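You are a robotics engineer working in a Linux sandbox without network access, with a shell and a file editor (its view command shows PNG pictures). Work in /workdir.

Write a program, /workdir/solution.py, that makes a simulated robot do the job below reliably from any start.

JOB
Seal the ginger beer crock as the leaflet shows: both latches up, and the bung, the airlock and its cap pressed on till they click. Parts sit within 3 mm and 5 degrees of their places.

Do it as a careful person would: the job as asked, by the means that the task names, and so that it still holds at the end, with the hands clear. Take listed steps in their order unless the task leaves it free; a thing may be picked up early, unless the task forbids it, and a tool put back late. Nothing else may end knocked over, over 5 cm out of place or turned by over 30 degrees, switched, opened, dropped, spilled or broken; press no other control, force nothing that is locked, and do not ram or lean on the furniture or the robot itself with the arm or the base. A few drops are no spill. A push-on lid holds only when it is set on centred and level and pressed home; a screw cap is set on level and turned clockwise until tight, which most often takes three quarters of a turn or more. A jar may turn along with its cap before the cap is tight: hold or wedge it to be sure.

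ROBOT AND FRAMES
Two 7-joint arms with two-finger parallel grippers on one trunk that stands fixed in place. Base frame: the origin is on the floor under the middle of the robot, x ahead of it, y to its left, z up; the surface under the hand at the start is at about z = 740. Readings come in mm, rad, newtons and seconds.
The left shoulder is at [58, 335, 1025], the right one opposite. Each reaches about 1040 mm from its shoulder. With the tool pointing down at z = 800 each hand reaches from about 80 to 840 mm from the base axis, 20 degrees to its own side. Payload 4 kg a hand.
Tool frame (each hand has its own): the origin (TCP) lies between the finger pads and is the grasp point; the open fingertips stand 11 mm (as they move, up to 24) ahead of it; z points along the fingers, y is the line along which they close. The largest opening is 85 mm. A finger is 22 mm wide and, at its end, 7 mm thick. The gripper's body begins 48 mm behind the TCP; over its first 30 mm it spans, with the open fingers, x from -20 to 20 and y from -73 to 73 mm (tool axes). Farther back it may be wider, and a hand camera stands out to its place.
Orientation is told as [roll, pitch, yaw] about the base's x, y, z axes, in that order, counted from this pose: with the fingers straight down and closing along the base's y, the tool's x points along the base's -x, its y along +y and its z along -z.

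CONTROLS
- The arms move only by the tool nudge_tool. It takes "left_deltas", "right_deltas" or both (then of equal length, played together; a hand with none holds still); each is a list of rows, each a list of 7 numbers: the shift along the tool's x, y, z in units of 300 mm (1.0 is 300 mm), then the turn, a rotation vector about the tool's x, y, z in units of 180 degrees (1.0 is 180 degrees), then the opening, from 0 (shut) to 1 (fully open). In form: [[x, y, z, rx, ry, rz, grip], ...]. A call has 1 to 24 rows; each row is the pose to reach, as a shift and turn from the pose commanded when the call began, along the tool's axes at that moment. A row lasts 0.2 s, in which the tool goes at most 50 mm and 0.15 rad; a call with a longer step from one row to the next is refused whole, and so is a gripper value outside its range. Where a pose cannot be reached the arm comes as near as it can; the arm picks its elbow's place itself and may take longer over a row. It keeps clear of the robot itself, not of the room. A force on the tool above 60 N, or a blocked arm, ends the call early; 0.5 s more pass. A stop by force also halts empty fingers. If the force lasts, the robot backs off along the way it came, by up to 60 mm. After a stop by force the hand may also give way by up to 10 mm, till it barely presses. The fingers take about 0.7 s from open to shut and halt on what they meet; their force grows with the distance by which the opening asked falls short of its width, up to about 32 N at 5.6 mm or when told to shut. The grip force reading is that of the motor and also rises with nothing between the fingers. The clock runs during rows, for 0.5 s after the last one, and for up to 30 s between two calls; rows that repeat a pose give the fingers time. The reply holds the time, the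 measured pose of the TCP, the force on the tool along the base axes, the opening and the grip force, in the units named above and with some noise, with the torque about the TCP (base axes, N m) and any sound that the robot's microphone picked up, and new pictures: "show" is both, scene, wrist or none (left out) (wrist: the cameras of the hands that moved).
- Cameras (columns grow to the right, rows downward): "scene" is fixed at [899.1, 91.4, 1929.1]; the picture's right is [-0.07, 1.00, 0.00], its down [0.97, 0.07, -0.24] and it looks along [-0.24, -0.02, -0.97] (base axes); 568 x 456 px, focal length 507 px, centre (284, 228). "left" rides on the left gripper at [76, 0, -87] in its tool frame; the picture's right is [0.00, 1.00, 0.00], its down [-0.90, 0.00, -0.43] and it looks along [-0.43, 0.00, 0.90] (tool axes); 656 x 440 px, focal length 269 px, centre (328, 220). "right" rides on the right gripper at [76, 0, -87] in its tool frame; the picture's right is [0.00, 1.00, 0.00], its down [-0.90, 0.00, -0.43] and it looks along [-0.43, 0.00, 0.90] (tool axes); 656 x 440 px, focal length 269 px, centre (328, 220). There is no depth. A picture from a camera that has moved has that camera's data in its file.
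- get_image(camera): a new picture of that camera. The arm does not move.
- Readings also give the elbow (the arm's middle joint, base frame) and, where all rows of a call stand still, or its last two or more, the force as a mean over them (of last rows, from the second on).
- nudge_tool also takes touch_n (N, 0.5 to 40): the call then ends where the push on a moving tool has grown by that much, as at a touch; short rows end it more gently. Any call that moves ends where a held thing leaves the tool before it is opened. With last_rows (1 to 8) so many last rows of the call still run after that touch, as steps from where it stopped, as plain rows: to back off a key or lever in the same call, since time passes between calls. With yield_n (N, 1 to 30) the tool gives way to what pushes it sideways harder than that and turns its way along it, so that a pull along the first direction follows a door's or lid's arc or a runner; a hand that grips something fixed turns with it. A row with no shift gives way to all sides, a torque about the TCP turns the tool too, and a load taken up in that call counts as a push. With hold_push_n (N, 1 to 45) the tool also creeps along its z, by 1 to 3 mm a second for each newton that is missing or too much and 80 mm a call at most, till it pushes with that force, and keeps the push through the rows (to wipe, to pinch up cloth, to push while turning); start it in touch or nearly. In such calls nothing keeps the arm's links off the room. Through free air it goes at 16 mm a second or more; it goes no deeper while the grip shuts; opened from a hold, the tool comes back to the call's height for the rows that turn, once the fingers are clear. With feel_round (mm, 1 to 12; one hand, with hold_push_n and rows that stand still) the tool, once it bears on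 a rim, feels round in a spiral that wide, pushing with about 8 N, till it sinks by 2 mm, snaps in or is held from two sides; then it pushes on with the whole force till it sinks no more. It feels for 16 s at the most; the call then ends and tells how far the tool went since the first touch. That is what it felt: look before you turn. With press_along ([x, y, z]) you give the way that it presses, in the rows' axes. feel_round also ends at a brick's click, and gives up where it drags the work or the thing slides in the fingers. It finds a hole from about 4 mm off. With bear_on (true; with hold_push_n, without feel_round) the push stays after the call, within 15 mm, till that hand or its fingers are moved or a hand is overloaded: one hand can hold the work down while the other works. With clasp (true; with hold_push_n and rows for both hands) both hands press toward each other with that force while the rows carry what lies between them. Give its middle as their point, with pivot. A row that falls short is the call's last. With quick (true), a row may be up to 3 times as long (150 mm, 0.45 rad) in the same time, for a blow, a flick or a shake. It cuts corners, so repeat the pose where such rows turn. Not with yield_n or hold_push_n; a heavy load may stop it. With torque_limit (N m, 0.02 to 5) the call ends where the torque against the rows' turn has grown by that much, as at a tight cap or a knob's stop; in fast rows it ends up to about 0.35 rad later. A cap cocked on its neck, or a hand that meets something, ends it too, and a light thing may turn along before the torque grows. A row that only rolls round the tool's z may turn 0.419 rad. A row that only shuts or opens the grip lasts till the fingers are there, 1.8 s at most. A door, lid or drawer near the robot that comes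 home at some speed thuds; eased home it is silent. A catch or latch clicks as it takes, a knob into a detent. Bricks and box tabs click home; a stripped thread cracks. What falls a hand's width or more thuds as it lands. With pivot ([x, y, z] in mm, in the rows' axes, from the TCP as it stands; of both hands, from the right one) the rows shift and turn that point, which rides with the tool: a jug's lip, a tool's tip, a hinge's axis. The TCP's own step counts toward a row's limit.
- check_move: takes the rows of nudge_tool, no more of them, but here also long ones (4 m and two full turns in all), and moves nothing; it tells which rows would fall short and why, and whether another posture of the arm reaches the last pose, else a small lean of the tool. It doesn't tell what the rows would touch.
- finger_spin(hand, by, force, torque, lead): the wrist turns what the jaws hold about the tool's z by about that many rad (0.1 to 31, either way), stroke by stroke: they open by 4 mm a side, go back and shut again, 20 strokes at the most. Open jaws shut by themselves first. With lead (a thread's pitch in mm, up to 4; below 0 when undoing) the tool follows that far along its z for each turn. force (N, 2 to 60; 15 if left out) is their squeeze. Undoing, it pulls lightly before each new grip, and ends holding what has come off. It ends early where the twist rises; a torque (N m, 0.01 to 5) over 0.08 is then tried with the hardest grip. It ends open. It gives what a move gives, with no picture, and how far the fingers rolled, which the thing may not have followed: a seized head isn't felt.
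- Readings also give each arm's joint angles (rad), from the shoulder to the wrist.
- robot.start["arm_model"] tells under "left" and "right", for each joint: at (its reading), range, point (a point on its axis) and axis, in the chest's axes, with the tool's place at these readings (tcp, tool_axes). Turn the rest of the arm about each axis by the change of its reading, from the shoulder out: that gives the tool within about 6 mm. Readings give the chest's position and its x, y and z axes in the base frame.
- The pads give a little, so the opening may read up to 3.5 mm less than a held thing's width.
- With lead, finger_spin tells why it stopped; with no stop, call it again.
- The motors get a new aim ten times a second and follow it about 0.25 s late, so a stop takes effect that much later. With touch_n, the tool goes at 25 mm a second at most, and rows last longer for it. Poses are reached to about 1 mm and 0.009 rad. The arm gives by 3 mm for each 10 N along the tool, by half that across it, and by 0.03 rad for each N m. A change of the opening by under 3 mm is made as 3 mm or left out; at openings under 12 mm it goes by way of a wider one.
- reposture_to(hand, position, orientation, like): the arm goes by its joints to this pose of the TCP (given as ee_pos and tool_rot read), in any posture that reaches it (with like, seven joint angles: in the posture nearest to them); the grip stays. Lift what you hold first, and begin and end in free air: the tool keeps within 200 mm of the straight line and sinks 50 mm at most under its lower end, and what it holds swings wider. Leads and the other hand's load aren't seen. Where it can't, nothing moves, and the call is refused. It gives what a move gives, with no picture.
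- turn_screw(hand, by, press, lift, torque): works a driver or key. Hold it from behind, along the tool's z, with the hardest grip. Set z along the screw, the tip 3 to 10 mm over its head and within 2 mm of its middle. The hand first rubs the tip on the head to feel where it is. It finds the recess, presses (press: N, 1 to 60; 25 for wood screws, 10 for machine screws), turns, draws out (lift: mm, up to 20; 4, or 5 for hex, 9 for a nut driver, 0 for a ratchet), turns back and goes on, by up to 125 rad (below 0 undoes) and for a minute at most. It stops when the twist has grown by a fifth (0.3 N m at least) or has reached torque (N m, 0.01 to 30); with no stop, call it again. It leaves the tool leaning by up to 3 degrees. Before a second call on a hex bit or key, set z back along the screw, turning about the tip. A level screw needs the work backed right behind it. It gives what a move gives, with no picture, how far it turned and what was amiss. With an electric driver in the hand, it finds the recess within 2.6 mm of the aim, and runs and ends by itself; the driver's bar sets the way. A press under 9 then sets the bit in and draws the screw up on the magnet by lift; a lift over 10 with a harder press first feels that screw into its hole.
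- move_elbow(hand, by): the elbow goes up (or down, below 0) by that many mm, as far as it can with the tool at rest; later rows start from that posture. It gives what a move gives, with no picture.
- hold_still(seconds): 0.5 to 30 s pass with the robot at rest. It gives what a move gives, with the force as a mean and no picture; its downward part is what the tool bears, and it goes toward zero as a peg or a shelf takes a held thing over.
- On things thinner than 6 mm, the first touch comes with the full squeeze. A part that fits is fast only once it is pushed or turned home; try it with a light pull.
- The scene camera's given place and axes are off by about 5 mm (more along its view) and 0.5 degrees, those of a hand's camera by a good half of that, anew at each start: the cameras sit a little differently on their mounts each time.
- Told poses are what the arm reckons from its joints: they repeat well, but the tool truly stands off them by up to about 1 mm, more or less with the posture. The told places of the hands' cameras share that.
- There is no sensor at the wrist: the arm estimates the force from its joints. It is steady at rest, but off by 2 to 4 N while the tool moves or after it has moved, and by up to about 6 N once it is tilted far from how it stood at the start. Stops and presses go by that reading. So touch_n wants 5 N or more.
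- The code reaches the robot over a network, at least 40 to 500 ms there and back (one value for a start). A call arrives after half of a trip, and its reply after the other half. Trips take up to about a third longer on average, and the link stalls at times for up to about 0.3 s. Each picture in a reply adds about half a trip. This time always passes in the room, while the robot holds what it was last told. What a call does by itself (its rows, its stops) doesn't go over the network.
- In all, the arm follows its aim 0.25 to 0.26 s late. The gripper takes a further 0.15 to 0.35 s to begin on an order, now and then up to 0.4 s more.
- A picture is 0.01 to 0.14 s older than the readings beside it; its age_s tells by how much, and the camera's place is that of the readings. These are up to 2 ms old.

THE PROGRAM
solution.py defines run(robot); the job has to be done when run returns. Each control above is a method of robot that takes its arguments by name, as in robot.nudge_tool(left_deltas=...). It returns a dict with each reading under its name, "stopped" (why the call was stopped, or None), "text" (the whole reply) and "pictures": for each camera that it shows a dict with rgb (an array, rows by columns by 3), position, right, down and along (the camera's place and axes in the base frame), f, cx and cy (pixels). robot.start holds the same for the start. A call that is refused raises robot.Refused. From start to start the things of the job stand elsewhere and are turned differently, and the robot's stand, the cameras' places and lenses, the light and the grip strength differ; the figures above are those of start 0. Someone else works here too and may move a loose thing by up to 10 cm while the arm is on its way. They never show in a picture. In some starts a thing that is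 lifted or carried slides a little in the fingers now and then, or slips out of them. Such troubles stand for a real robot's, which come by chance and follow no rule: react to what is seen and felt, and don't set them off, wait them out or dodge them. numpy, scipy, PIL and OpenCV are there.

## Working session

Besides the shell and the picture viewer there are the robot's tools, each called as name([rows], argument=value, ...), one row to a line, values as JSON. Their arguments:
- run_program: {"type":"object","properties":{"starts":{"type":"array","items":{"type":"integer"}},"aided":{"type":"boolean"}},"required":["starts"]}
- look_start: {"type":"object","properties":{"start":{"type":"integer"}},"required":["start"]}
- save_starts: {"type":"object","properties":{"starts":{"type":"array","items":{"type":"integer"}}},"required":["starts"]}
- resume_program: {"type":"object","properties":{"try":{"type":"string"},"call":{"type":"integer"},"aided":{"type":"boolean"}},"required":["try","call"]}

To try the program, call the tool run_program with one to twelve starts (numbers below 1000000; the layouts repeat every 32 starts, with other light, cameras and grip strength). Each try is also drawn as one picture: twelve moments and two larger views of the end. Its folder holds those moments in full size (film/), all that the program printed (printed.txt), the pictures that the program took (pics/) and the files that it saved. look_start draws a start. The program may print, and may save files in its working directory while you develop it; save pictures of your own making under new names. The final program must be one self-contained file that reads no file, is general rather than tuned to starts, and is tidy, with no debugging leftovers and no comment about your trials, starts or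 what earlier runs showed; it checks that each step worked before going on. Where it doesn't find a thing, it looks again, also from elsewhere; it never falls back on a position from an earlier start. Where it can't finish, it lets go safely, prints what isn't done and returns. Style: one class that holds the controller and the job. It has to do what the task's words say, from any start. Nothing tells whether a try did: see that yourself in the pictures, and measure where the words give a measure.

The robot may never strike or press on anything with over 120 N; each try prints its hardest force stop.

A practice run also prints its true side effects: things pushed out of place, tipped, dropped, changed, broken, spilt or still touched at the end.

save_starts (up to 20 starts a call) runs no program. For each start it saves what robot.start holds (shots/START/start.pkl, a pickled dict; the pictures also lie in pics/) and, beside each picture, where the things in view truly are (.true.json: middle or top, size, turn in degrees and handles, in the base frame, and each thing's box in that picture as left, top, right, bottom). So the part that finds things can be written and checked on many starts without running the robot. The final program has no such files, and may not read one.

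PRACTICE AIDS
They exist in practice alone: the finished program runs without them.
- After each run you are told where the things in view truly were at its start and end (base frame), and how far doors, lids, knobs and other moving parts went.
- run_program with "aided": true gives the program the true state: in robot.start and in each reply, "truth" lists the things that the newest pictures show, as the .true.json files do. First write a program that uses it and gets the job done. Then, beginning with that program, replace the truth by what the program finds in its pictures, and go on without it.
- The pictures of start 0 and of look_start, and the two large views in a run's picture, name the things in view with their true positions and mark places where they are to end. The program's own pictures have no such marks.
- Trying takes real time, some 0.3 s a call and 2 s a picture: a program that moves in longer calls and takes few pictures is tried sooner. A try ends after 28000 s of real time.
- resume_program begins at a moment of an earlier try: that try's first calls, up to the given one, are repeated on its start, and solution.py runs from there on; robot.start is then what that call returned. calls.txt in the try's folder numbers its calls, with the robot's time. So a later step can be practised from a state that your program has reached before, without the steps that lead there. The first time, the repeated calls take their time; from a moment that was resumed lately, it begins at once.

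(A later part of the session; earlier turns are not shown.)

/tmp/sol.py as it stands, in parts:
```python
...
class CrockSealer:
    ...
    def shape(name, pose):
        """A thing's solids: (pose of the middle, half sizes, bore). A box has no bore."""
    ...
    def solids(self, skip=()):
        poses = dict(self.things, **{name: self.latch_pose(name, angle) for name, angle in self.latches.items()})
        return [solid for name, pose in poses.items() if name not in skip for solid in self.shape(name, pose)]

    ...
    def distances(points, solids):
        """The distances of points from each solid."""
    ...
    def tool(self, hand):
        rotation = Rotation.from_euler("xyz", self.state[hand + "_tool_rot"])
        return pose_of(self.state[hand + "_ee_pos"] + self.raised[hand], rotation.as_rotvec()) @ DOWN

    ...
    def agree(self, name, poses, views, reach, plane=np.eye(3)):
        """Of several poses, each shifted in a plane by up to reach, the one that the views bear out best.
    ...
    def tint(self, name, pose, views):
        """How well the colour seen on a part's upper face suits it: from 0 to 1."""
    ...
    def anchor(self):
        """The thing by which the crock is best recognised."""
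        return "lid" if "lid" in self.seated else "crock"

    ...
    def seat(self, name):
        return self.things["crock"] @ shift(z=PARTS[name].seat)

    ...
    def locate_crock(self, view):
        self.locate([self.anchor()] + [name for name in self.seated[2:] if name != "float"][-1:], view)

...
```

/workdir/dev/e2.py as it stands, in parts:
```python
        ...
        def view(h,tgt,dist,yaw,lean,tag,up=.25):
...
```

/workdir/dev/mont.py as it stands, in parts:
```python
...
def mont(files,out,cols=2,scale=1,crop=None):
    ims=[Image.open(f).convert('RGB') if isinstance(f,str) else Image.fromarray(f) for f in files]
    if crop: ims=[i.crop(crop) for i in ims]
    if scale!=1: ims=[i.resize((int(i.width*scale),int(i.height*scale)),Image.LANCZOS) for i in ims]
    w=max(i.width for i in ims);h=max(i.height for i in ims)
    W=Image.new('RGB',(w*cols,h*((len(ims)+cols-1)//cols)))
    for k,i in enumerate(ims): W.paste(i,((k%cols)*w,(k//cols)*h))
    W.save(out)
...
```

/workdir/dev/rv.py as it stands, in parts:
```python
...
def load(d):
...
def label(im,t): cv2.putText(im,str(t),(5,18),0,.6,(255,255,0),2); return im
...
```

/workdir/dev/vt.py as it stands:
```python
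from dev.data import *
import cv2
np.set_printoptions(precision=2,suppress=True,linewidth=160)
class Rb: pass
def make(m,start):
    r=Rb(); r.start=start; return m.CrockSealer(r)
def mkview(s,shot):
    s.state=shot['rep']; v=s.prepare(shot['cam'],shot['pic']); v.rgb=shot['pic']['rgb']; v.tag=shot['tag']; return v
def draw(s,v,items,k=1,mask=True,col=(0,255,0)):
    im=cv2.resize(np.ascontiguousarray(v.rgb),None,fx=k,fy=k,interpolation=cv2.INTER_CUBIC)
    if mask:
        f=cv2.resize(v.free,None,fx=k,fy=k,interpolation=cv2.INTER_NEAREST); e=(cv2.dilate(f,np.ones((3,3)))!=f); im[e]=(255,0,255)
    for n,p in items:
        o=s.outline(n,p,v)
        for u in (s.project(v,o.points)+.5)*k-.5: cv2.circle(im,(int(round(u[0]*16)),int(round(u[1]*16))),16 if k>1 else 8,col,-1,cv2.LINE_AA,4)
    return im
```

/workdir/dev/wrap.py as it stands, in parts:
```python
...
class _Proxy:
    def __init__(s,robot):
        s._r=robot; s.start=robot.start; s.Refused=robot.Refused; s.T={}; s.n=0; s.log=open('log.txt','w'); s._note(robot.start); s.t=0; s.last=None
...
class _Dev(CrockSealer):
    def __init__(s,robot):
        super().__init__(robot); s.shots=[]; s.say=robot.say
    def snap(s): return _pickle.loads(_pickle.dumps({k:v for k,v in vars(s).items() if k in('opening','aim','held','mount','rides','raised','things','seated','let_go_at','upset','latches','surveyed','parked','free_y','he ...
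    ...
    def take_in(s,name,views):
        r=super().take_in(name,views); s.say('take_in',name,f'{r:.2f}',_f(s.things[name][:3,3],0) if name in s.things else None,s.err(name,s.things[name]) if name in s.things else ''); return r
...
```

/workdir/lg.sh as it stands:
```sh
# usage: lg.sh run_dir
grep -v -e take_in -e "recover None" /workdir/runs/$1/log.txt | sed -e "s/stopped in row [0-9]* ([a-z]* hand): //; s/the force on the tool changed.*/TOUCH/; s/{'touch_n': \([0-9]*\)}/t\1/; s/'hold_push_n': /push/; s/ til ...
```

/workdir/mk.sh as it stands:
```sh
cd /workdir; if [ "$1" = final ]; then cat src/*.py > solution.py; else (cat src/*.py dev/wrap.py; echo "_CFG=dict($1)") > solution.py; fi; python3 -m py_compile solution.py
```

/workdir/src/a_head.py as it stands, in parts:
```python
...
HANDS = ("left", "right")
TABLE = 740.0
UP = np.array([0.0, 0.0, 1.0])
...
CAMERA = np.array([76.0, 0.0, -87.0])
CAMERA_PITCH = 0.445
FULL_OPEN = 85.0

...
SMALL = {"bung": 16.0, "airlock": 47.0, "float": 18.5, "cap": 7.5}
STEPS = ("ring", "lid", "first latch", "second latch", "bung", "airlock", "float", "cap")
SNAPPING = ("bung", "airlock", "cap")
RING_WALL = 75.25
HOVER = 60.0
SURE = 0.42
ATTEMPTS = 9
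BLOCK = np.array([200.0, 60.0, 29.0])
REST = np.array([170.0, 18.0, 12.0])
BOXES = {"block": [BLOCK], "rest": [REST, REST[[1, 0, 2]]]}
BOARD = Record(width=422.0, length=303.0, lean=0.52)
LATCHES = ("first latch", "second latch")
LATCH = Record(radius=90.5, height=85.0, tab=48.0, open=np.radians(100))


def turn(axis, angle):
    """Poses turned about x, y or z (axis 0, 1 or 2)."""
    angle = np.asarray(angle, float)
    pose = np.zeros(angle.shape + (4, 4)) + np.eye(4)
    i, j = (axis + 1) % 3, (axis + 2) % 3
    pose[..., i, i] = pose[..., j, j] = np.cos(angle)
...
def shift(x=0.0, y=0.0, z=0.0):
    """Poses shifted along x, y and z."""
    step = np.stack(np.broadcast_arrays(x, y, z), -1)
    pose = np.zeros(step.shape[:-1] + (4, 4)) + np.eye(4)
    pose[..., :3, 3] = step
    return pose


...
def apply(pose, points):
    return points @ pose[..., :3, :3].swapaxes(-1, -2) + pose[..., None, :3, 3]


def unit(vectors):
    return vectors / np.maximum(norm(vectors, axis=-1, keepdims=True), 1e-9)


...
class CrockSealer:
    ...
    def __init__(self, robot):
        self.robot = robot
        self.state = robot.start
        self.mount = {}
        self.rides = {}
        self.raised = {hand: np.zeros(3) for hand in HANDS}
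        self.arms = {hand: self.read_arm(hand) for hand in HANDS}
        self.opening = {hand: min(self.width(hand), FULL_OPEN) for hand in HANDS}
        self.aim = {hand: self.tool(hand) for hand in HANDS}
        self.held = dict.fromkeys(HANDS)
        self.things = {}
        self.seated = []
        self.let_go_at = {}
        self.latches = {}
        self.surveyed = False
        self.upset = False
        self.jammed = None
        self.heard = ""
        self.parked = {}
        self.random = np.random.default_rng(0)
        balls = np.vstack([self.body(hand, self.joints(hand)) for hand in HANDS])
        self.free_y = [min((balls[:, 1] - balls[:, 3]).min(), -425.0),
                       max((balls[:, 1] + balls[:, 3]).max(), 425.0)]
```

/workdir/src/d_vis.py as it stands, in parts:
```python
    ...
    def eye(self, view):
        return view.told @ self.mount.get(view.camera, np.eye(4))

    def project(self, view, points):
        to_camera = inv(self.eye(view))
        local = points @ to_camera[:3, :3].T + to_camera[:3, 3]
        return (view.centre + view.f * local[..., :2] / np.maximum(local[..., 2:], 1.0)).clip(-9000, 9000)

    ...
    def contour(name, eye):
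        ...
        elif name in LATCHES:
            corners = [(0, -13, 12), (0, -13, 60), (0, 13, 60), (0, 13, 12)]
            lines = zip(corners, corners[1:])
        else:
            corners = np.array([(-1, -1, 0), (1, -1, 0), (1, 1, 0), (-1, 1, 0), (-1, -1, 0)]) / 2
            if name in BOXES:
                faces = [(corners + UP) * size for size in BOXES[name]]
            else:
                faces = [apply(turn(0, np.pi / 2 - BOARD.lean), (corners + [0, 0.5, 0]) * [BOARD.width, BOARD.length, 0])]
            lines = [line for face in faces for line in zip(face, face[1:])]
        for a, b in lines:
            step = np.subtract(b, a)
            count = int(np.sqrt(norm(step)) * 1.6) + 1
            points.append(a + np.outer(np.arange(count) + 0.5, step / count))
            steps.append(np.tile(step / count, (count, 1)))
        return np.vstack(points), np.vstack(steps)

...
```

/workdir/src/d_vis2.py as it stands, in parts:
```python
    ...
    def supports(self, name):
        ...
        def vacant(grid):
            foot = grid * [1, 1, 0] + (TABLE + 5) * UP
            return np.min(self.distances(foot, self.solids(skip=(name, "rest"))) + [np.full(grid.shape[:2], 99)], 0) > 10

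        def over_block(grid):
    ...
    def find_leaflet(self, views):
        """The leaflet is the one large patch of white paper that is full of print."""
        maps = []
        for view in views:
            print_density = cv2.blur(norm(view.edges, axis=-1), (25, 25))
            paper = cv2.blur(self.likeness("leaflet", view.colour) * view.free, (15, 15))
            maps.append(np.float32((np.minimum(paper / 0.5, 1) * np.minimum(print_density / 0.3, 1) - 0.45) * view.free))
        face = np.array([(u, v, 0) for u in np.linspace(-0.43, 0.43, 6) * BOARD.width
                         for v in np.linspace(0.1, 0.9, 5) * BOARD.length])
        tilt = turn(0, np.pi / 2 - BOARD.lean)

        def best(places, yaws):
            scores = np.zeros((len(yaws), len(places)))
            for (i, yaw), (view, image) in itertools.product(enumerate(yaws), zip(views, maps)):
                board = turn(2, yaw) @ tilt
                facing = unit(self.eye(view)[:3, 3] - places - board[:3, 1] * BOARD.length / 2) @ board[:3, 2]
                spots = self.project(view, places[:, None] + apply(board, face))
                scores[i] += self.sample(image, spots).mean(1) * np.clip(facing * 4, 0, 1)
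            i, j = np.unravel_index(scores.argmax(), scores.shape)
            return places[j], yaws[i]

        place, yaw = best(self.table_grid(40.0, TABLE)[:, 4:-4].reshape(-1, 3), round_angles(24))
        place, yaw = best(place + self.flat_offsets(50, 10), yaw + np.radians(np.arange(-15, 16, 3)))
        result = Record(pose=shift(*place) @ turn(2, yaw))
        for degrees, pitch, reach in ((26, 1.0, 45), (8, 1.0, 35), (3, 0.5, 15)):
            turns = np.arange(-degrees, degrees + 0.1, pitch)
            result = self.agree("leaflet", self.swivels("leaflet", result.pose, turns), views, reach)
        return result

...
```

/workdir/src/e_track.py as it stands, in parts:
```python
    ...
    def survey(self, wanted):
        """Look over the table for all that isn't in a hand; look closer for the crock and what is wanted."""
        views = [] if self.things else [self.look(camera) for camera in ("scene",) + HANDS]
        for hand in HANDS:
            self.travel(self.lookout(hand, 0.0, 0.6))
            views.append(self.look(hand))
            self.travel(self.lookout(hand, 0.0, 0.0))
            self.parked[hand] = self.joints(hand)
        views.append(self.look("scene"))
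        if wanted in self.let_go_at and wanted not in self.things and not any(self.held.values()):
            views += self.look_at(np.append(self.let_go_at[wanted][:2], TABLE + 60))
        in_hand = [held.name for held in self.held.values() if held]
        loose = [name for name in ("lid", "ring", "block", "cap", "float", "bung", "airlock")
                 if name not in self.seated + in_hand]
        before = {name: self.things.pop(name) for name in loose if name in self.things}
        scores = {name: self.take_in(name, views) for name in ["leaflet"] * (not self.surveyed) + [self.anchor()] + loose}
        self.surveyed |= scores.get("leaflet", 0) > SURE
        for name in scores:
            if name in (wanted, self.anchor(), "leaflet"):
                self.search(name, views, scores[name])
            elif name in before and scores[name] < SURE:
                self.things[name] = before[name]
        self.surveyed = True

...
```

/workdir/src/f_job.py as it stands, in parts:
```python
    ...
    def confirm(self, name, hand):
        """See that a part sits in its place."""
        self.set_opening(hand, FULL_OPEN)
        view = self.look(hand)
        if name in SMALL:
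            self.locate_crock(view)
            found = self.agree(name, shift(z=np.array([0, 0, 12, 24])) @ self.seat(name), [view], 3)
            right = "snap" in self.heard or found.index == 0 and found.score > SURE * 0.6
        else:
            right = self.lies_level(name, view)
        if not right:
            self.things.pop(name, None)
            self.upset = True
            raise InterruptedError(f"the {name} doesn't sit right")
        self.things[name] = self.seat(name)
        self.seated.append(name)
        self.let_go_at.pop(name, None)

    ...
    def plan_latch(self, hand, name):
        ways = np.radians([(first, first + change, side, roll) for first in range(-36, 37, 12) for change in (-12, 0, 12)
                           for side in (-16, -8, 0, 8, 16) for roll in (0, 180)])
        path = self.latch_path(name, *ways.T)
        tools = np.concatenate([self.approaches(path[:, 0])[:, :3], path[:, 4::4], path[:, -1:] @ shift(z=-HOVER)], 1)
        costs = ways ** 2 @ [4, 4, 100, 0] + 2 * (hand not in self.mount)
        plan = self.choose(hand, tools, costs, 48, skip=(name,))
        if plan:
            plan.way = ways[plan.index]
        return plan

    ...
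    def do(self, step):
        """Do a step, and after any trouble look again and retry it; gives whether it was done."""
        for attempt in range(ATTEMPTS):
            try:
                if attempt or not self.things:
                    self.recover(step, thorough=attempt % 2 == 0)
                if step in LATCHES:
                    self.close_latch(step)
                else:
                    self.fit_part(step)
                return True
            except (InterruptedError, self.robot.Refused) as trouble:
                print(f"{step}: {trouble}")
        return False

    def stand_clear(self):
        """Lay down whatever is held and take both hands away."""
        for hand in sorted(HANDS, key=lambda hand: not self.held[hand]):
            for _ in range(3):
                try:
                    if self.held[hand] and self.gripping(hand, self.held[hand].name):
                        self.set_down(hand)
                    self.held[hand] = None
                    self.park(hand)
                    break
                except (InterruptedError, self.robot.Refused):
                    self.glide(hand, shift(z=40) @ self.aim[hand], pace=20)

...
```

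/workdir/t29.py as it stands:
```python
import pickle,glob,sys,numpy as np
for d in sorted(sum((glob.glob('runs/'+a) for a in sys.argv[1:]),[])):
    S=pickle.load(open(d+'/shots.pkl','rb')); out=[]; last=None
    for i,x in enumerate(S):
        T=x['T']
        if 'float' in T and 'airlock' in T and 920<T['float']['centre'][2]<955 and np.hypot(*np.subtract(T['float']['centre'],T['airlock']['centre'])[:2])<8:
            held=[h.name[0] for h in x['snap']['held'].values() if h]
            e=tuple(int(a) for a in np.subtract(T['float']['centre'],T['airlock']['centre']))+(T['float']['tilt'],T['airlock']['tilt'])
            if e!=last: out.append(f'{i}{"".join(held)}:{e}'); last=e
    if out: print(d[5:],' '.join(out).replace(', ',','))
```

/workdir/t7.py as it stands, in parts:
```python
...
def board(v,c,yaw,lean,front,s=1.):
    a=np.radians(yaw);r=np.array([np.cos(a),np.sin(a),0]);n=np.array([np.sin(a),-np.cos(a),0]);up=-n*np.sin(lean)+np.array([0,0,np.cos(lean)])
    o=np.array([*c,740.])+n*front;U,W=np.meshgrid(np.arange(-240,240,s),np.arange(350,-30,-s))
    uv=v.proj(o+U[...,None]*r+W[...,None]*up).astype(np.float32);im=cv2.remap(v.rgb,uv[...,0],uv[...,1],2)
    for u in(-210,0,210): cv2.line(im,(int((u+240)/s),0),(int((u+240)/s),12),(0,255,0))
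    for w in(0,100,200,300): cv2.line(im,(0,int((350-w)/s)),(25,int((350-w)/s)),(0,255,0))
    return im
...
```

```bash
cd /workdir && grep -A200 "===== float" runs/040_start96/log.txt | grep -E "float|=====" | cut -c1-150 | head -50; python3 t29.py '040_*'; sh lg.sh 040_start97 | grep -A6 "===== airlock"
```

```text
[183 t305] ===== float cpu 30
[183 t305] pick float left cost 7.0 lean 20 open 45
[188 t313] #54 locate float 0.81 616.1 299.4 769.0 err 0.1 -0.6 0.5 tilt 0.0/0
[190 t315] #55 locate float 0.86 616.2 299.3 769.0 err 0.2 -0.7 0.5 tilt 0.0/0
[194 t321] #56 hold float 0.59 d -0.0 0.0 -0.0 w 22.8 err 0.6 -1.1 -0.5 tilt 0.0/0 true -4.7 -1.3 31.1
[197 t324] #57 hold float 0.50 d 0.0 0.0 0.0 w 22.8 err 0.5 -0.7 -0.1 tilt 0.1/0 true -5.1 -0.9 31.4
[200 t329] #58 hold float 0.68 d 0.0 -0.0 -0.0 w 22.8 err -0.2 -0.6 -0.3 tilt 0.2/0 true -4.9 -0.6 31.2
[203 t332] #59 hold float 0.68 d -0.0 0.0 -0.0 w 22.8 err -0.2 -1.4 -0.2 tilt 0.2/0 true -5.0 -1.4 31.3
[210 t342] #61 confirm float 0.77 1.00 
[221 t359] take_in float 0.45 690 39 910 err 1.5 -0.8 3.5 tilt 0.0/0
[224 t373] take_in float 0.50 690 39 910 err 1.0 -0.6 3.5 tilt 0.0/0
[228 t379] #68 confirm float 0.54 1.00 
[237 t394] take_in float 0.60 690 40 908 err 0.8 -0.3 1.5 tilt 0.0/0
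[239 t404] take_in float 0.60 690 40 908 err 0.9 -0.5 1.5 tilt 0.0/0
[243 t409] #75 confirm float 0.56 1.00 
[252 t424] take_in float 0.54 689 39 908 err 0.4 -0.8 1.5 tilt 0.0/0
[254 t434] take_in float 0.57 689 39 908 err 0.5 -0.9 1.5 tilt 0.0/0
[258 t441] #82 confirm float 0.54 1.00 err 0.5 -0.4 -0.5 tilt 0.0/0
[258 t441] ===== cap cpu 63
040_start96 60f:(1,-1,33,0,0) 61:(1,-1,11,0,0) 89:(0,0,11,0,0)
040_start97 63f:(0,-1,34,1,0) 64:(0,-1,11,0,0)
[138 t252] ===== airlock cpu 30
[138 t252] pick airlock right cost 8.8 lean 90 open 57
[142 t259] #44 locate airlock 0.66 665.6 -106.1 757.5 err -0.2 -0.3 0.5 tilt 90.0/90
[144 t261] #45 locate airlock 0.00 665.6 -106.1 757.5 err 59.8 29.7 0.5 tilt 90.0/91
[155 t289] pick airlock right cost 6.3 lean 90 open 57
[158 t295] #50 locate airlock 0.65 606.0 -136.5 757.5 err 0.0 -0.2 0.5 tilt 90.0/91
[160 t297] #51 locate airlock 0.69 606.2 -136.0 757.5 err 0.5 -0.3 0.5 tilt 90.0/91
```

```bash
cd /workdir && cat > t48.py <<'E'
# float confirm: scores of each height
from dev.rv import *
import re
I=[]; show=[a for a in sys.argv[1:] if a.isdigit()]
for d in sorted(sum((glob.glob('runs/'+a) for a in sys.argv[1:] if '_' in a),[])):
    L=open(d+'/log.txt').read(); K=re.findall(r'#(\d+) confirm float',L)
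    if not K: continue
    start,S=load(d[5:])
    for k in K:
        s,v=at(start,S,int(k)); s.locate_crock(v); P=m.shift(z=np.array([0,6,12,24,36]))@s.seat('float')
        sc=[s.agree('float',[p],[v],3).score for p in P]; T=S[int(k)]['T']
        print(d[5:],k,np.round(sc,2),'true',np.subtract(T['float']['centre'],T['airlock']['centre']),'dist %.0f'%np.linalg.norm((s.eye(v)-P[0])[:3,3]),'slant %.0f'%np.degrees(np.arccos(m.unit((s.eye(v)-P[0])[:3,3])[2])))
        if d[14:] in show:
            c=s.project(v,(P[0]@[0,0,40,1])[None,:3])[0].astype(int)
            for it in ([],[('float',P[0])],[('float',P[2])]):
                im=draw(s,v,it,k=4,mask=False); im=np.pad(im,((200,200),(200,200),(0,0)))[c[1]*4:c[1]*4+400,c[0]*4:c[0]*4+400]; I.append(label(im.copy(),k))
if I: mont(I,'m.png',6,.7)
E
OMP_NUM_THREADS=1 python3 t48.py '040_*' '036_*' 96 97 64
```

```text
036_start64 58 [0.7  0.71 0.65 0.6  0.55] true [ 1. -2. 11.] dist 239 slant 3
036_start65 58 [0.59 0.52 0.48 0.45 0.31] true [ 1.  0. 11.] dist 237 slant 12
036_start66 64 [0.53 0.53 0.46 0.45 0.38] true [ 0.  1. 11.] dist 236 slant 11
036_start67 73 [0.42 0.39 0.4  0.34 0.25] true [ 0.  1. 11.] dist 228 slant 19
036_start68 64 [0.51 0.51 0.44 0.38 0.27] true [ 0. -1. 11.] dist 229 slant 18
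036_start69 58 [0.6  0.54 0.44 0.43 0.31] true [ 0.  1. 11.] dist 235 slant 11
036_start70 61 [0.53 0.51 0.45 0.42 0.27] true [ 1.  1. 11.] dist 234 slant 11
036_start71 58 [0.52 0.45 0.43 0.41 0.28] true [ 1.  1. 11.] dist 228 slant 19
036_start72 64 [0.49 0.44 0.45 0.41 0.31] true [ 1.  0. 11.] dist 232 slant 19
036_start73 58 [0.51 0.48 0.41 0.38 0.25] true [ 0.  0. 11.] dist 227 slant 20
036_start74 58 [0.5  0.47 0.45 0.37 0.31] true [ 0.  0. 11.] dist 223 slant 19
036_start75 66 [0.75 0.74 0.71 0.67 0.6 ] true [ 0.  1. 11.] dist 244 slant 4
040_start96 61 [0.77 0.78 0.77 0.68 0.64] true [ 1. -1. 11.] dist 239 slant 4
040_start96 68 [0.54 0.55 0.55 0.52 0.43] true [ 1. -1. 11.] dist 284 slant 12
040_start96 75 [0.56 0.57 0.56 0.51 0.43] true [ 1. -1. 11.] dist 284 slant 12
040_start96 82 [0.54 0.56 0.55 0.53 0.43] true [ 1. -1. 11.] dist 284 slant 12
040_start97 64 [0.61 0.56 0.46 0.47 0.29] true [ 0. -1. 11.] dist 229 slant 12
```

View /workdir/m.png

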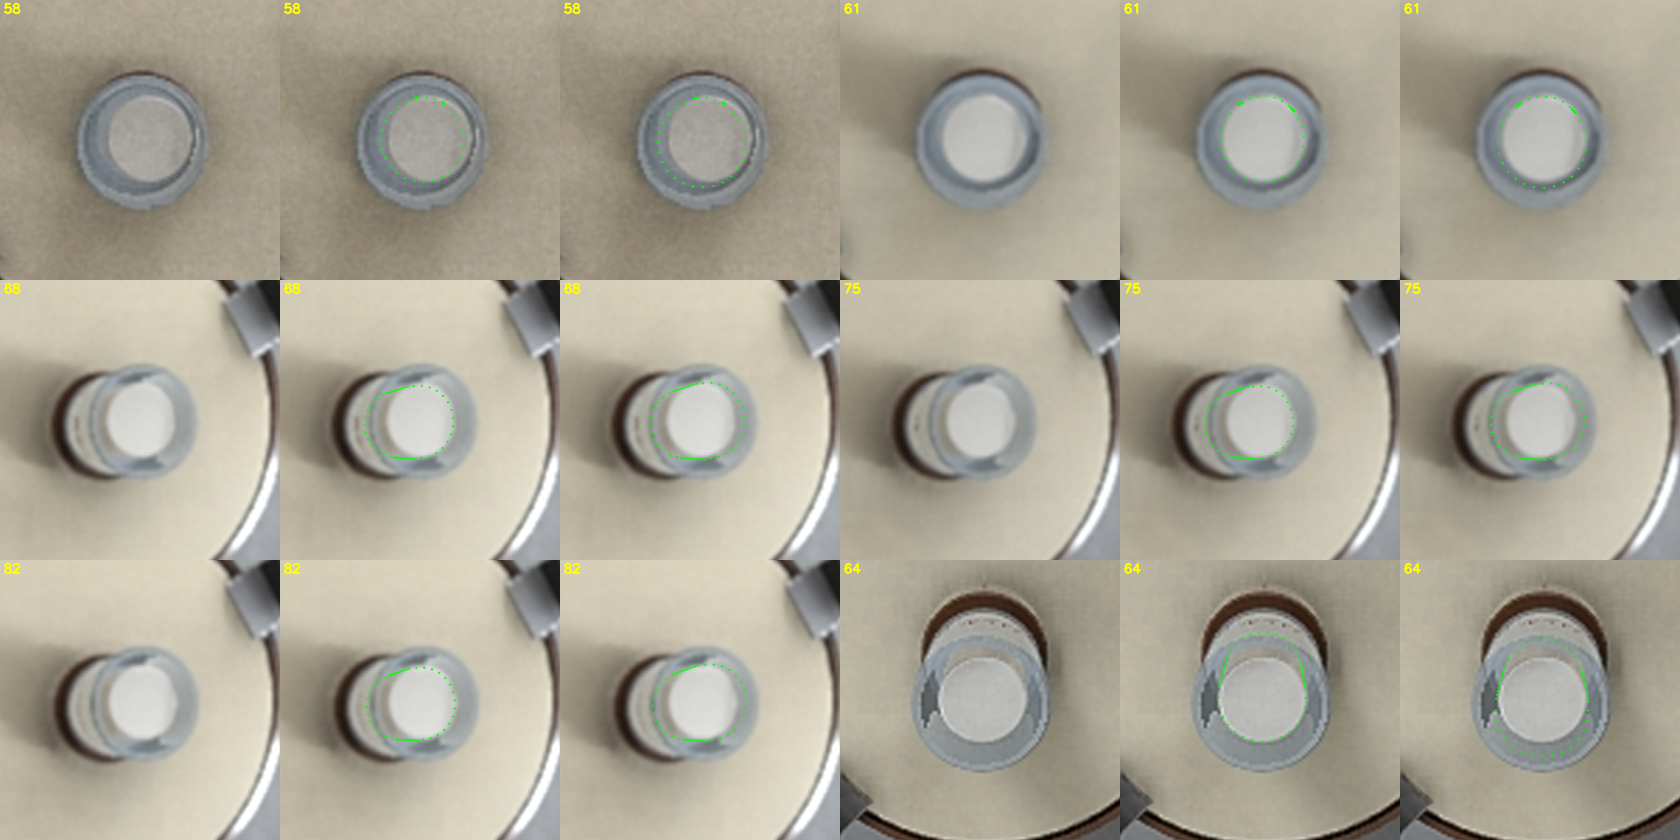

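```bash
cd /workdir && cat > t48.py <<'E'
from dev.rv import *
import re
from multiprocessing import Pool
def one(d):
    L=open(d+'/log.txt').read(); K=re.findall(r'#(\d+) confirm float',L)
    if not K: return []
    start,S=load(d[5:]); out=[]
    for k in K:
        s,v=at(start,S,int(k)); s.locate_crock(v); P=m.shift(z=np.array([0,30]))@s.seat('float')
        R=[s.agree('float',[p],[v],3) for p in P]
        k0=re.findall(r'#(\d+) confirm airlock',L)[-1]; s0,v0=at(start,S,int(k0)); s0.locate_crock(v0); s0.things['airlock']=s0.seat('airlock'); e=s0.agree('float',[s0.seat('float')],[v0],3)
        out.append([int(d[14:]),R[0].score,R[0].score-R[1].score,s.tint('float',R[0].pose,[v]),e.score,s0.tint('float',e.pose,[v0])])
    return out
if __name__=='__main__':
    D=sorted(sum((glob.glob('runs/'+a) for a in sys.argv[1:]),[])); R=np.array(sum(Pool(2).map(one,D,1),[])); print(len(R))
    for j,n in enumerate(['score','margin','tint','empty score','empty tint']): print(n,np.sort(R[:,j+1])[:5],np.sort(R[:,j+1])[-5:])
E
OMP_NUM_THREADS=1 python3 t48.py '040_*' '033_*' '036_*' '037_*'
```

```text
33
score [0.35 0.42 0.42 0.43 0.48] [0.61 0.62 0.7  0.75 0.77]
margin [0.02 0.03 0.06 0.07 0.07] [0.23 0.24 0.25 0.26 0.27]
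tint [1. 1. 1. 1. 1.] [1. 1. 1. 1. 1.]
empty score [0.05 0.08 0.09 0.09 0.1 ] [0.24 0.25 0.25 0.26 0.29]
empty tint [0. 0. 0. 0. 0.] [1. 1. 1. 1. 1.]
```

```bash
cd /workdir && cat > /tmp/e1.py <<'E'
from dev.ed import *
rep('''            found = self.agree(name, shift(z=np.array([0, 0, 12, 24])) @ self.seat(name), [view], 3)
            right = "snap" in self.heard or found.index == 0 and found.score > SURE * 0.6
''','''            low, high = (self.agree(name, [shift(z=rise) @ self.seat(name)], [view], 3) for rise in (0, 30))
            right = "snap" in self.heard or low.score * self.tint(name, low.pose, [view]) > max(high.score - 0.03, 0.28)
''')
E
PYTHONPATH=. python3 /tmp/e1.py && sh mk.sh "" && cat > t49.py <<'E'
# the visual check of snapped parts, as if no snap had been heard
from dev.rv import *
import re
from multiprocessing import Pool
def one(d):
    L=open(d+'/log.txt').read(); start,S=load(d[5:]); out=[]
    for n in m.SNAPPING:
      for k in re.findall(r'#(\d+) confirm '+n,L)[-1:]:
        s,v=at(start,S,int(k)); s.locate_crock(v); P=m.shift(z=np.array([0,30]))@s.seat(n)
        R=[s.agree(n,[p],[v],3) for p in P]
        out.append([m.SNAPPING.index(n),R[0].score,R[0].score-R[1].score,s.tint(n,R[0].pose,[v])])
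    return out
if __name__=='__main__':
    D=sorted(sum((glob.glob('runs/'+a) for a in sys.argv[1:]),[])); R=np.array(sum(Pool(2).map(one,D,1),[])); print(len(R))
    for i,p in enumerate(m.SNAPPING):
      for j,n in enumerate(['score','margin','tint']): print(p,n,np.sort(R[R[:,0]==i,j+1])[:6])
E
OMP_NUM_THREADS=1 python3 t49.py '040_*' '033_*' '036_*' '037_*'
```

```text
92
bung score [0.76 0.76 0.76 0.77 0.77 0.77]
bung margin [0.24 0.34 0.43 0.44 0.45 0.5 ]
bung tint [1. 1. 1. 1. 1. 1.]
airlock score [0.5  0.52 0.53 0.55 0.56 0.57]
airlock margin [0.35 0.39 0.4  0.41 0.41 0.42]
airlock tint [1. 1. 1. 1. 1. 1.]
cap score [0.81 0.81 0.81 0.82 0.82 0.83]
cap margin [0.4  0.45 0.46 0.48 0.49 0.5 ]
cap tint [1. 1. 1. 1. 1. 1.]
```

```bash
cd /workdir && sh mk.sh final && awk 'length>120{print FILENAME":"FNR": "length}' src/*.py; python3 - <<'E'
import re,ast
t=open('/workdir/solution.py').read(); tree=ast.parse(t)
names=[n.targets[0].id for n in tree.body if isinstance(n,ast.Assign)]+[n.name for n in ast.walk(tree) if isinstance(n,ast.FunctionDef)]
for n in names:
    if len(re.findall(r'\b'+n+r'\b',t))<2: print('unused',n)
for a in set(re.findall(r'self\.(\w+) *=',t)):
    if len(re.findall(r'self\.'+a+r'\b',t))<2: print('attr',a)
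E
python3 -m pyflakes solution.py 2>&1 | head; grep -n "#" solution.py | grep -v -e "-----" | cut -c1-140; sh mk.sh ""
```

```text
src/d_vis.py:136: 122
src/d_vis2.py:103: 121
src/d_vis2.py:207: 121
src/e_track.py:43: 122
src/f_job.py:412: 121
unused CAMERA_PITCH
unused __init__
python3.13: No module named pyflakes
25:# The straight edges of a fully open finger that its hand's camera sees, in the tool frame.
30:# Each round thing is a stack of tubes: (radius, bore, from height, to height).
41:# The circles that show on each: (radius, height, facing). One that faces up (1) or down (-1)
42:# shows only against what lies behind it; one with 0 is a change of colour.
52:# Fainter ones, which show from close by.
60:# Colours against the table's, as (log red/green, log blue/green, log brightness): mean and spread.
73:# A circle on a part's upper face that has its colour: (radius, height).
76:# How each part is fitted. seat: the height of its foot over the crock's when it is in place; depth:
77:# how far it is lowered after it first meets what takes it; width, middle: the width and height at
78:# which it is held; floor: the height on it that the fingertips stay above; squeeze: the opening
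79:# asked; least: the least opening at which it is still held; rim: for a part that is dropped in, the
80:# height that the fingertips can't pass.
89:# The small parts, each with the height of the middle of its bulk.
1278:            # Its far side is dipped into the mouth first, with room to spare.
1456:            # A lying part is best taken up again by a hand that leans toward its top.
```

```bash
cd /workdir && cat > /tmp/e1.py <<'E'
from dev.ed import *
rep('CAMERA_PITCH = 0.445\n','')
rep('''                faces = [apply(turn(0, np.pi / 2 - BOARD.lean), (corners + [0, 0.5, 0]) * [BOARD.width, BOARD.length, 0])]
''','''                sheet = (corners + [0, 0.5, 0]) * [BOARD.width, BOARD.length, 0]
                faces = [apply(turn(0, np.pi / 2 - BOARD.lean), sheet)]
''')
rep('''            foot = grid * [1, 1, 0] + (TABLE + 5) * UP
            return np.min(self.distances(foot, self.solids(skip=(name, "rest"))) + [np.full(grid.shape[:2], 99)], 0) > 10
''','''            gaps = self.distances(grid * [1, 1, 0] + (TABLE + 5) * UP, self.solids(skip=(name, "rest")))
            return np.min(gaps, 0, initial=np.inf) > 10
''')
rep('''            maps.append(np.float32((np.minimum(paper / 0.5, 1) * np.minimum(print_density / 0.3, 1) - 0.45) * view.free))
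''','''            printed = np.minimum(paper / 0.5, 1) * np.minimum(print_density / 0.3, 1)
            maps.append(np.float32((printed - 0.45) * view.free))
''')
rep('''        scores = {name: self.take_in(name, views) for name in ["leaflet"] * (not self.surveyed) + [self.anchor()] + loose}
        self.surveyed |= scores.get("leaflet", 0) > SURE
        for name in scores:
            if name in (wanted, self.anchor(), "leaflet"):
''','''        landmarks = [self.anchor()] if self.surveyed else ["leaflet", self.anchor()]
        scores = {name: self.take_in(name, views) for name in landmarks + loose}
        self.surveyed |= scores.get("leaflet", 0) > SURE
        for name in scores:
            if name == wanted or name in landmarks:
''')
rep('''        ways = np.radians([(first, first + change, side, roll) for first in range(-36, 37, 12) for change in (-12, 0, 12)
                           for side in (-16, -8, 0, 8, 16) for roll in (0, 180)])
''','''        ways = np.radians([(first, first + change, side, roll) for first in range(-36, 37, 12)
                           for change in (-12, 0, 12) for side in (-16, -8, 0, 8, 16) for roll in (0, 180)])
''')
rep('''STEPS = ("ring", "lid", "first latch", "second latch", "bung", "airlock", "float", "cap")
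SNAPPING = ("bung", "airlock", "cap")
RING_WALL = 75.25
HOVER = 60.0
SURE = 0.42
ATTEMPTS = 9
BLOCK = np.array([200.0, 60.0, 29.0])
REST = np.array([170.0, 18.0, 12.0])
BOXES = {"block": [BLOCK], "rest": [REST, REST[[1, 0, 2]]]}
BOARD = Record(width=422.0, length=303.0, lean=0.52)
LATCHES = ("first latch", "second latch")
LATCH = Record(radius=90.5, height=85.0, tab=48.0, open=np.radians(100))
''','''SNAPPING = ("bung", "airlock", "cap")
RING_WALL = 75.25

# The wooden block that bears small parts, the cross that bears the ring, and the leaflet's board.
BLOCK = np.array([200.0, 60.0, 29.0])
REST = np.array([170.0, 18.0, 12.0])
BOXES = {"block": [BLOCK], "rest": [REST, REST[[1, 0, 2]]]}
BOARD = Record(width=422.0, length=303.0, lean=0.52)

# Where a latch's pivot is on the crock, how far from that it is held, and how far it opens.
LATCHES = ("first latch", "second latch")
LATCH = Record(radius=90.5, height=85.0, tab=48.0, open=np.radians(100))

STEPS = ("ring", "lid", *LATCHES, "bung", "airlock", "float", "cap")  # in the leaflet's order
ATTEMPTS = 9  # for each step
HOVER = 60.0  # how far behind a grasp the hand stops to look
SURE = 0.42  # the score from which a thing counts as seen
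''')
rep('''        self.mount = {}
        self.rides = {}
        self.raised = {hand: np.zeros(3) for hand in HANDS}
''','''        self.rides = {}  # each hand camera's told pose in its tool frame
        self.mount = {}  # how a calibrated camera really sits, from its told pose
        self.raised = {hand: np.zeros(3) for hand in HANDS}  # each arm's error in height
''')
rep('''        self.aim = {hand: self.tool(hand) for hand in HANDS}
        self.held = dict.fromkeys(HANDS)
        self.things = {}
        self.seated = []
        self.let_go_at = {}
        self.latches = {}
        self.surveyed = False
        self.upset = False
        self.jammed = None
        self.heard = ""
        self.parked = {}
''','''        self.aim = {hand: self.tool(hand) for hand in HANDS}  # the tool poses last commanded
        self.held = dict.fromkeys(HANDS)
        self.things = {}  # the poses of all that has been seen and isn't held
        self.latches = {}  # how far each stands open
        self.seated = []
        self.let_go_at = {}  # where parts that aren't seated last left the fingers
        self.surveyed = False
        self.upset = False  # something has fallen, so parts may lie any way up
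        self.jammed = None  # a part that has to be taken out and put in anew
        self.heard = ""
        self.parked = {}
''')
rep('''        self.robot = robot
        self.state = robot.start
''','''        self.robot = robot
        self.troubles = (InterruptedError, robot.Refused, LookupError, ValueError)
        self.state = robot.start
''')
rep('except (InterruptedError, self.robot.Refused) as trouble:','except self.troubles as trouble:')
rep('except (InterruptedError, self.robot.Refused):','except self.troubles:')
E
PYTHONPATH=. python3 /tmp/e1.py && sed -i "s/^class Rb: pass/class Rb: Refused=RuntimeError/" dev/vt.py && python3 - <<'E'
p='/workdir/dev/wrap.py'; t=open(p).read()
t=t.replace("super().__init__(robot); s.shots=[]; s.say=robot.say","super().__init__(robot); s.shots=[]; s.say=robot.say; s.troubles=s.troubles[:2]")
open(p,'w').write(t)
E
sh mk.sh "drop=('lid','float'),seed=2,f=(0,1)"; python3 -c "
import numpy as np; print(np.min([],0,initial=np.inf)>10)"; awk 'length>120{print FILENAME":"FNR": "length}' src/*.py
```

```text
True
```

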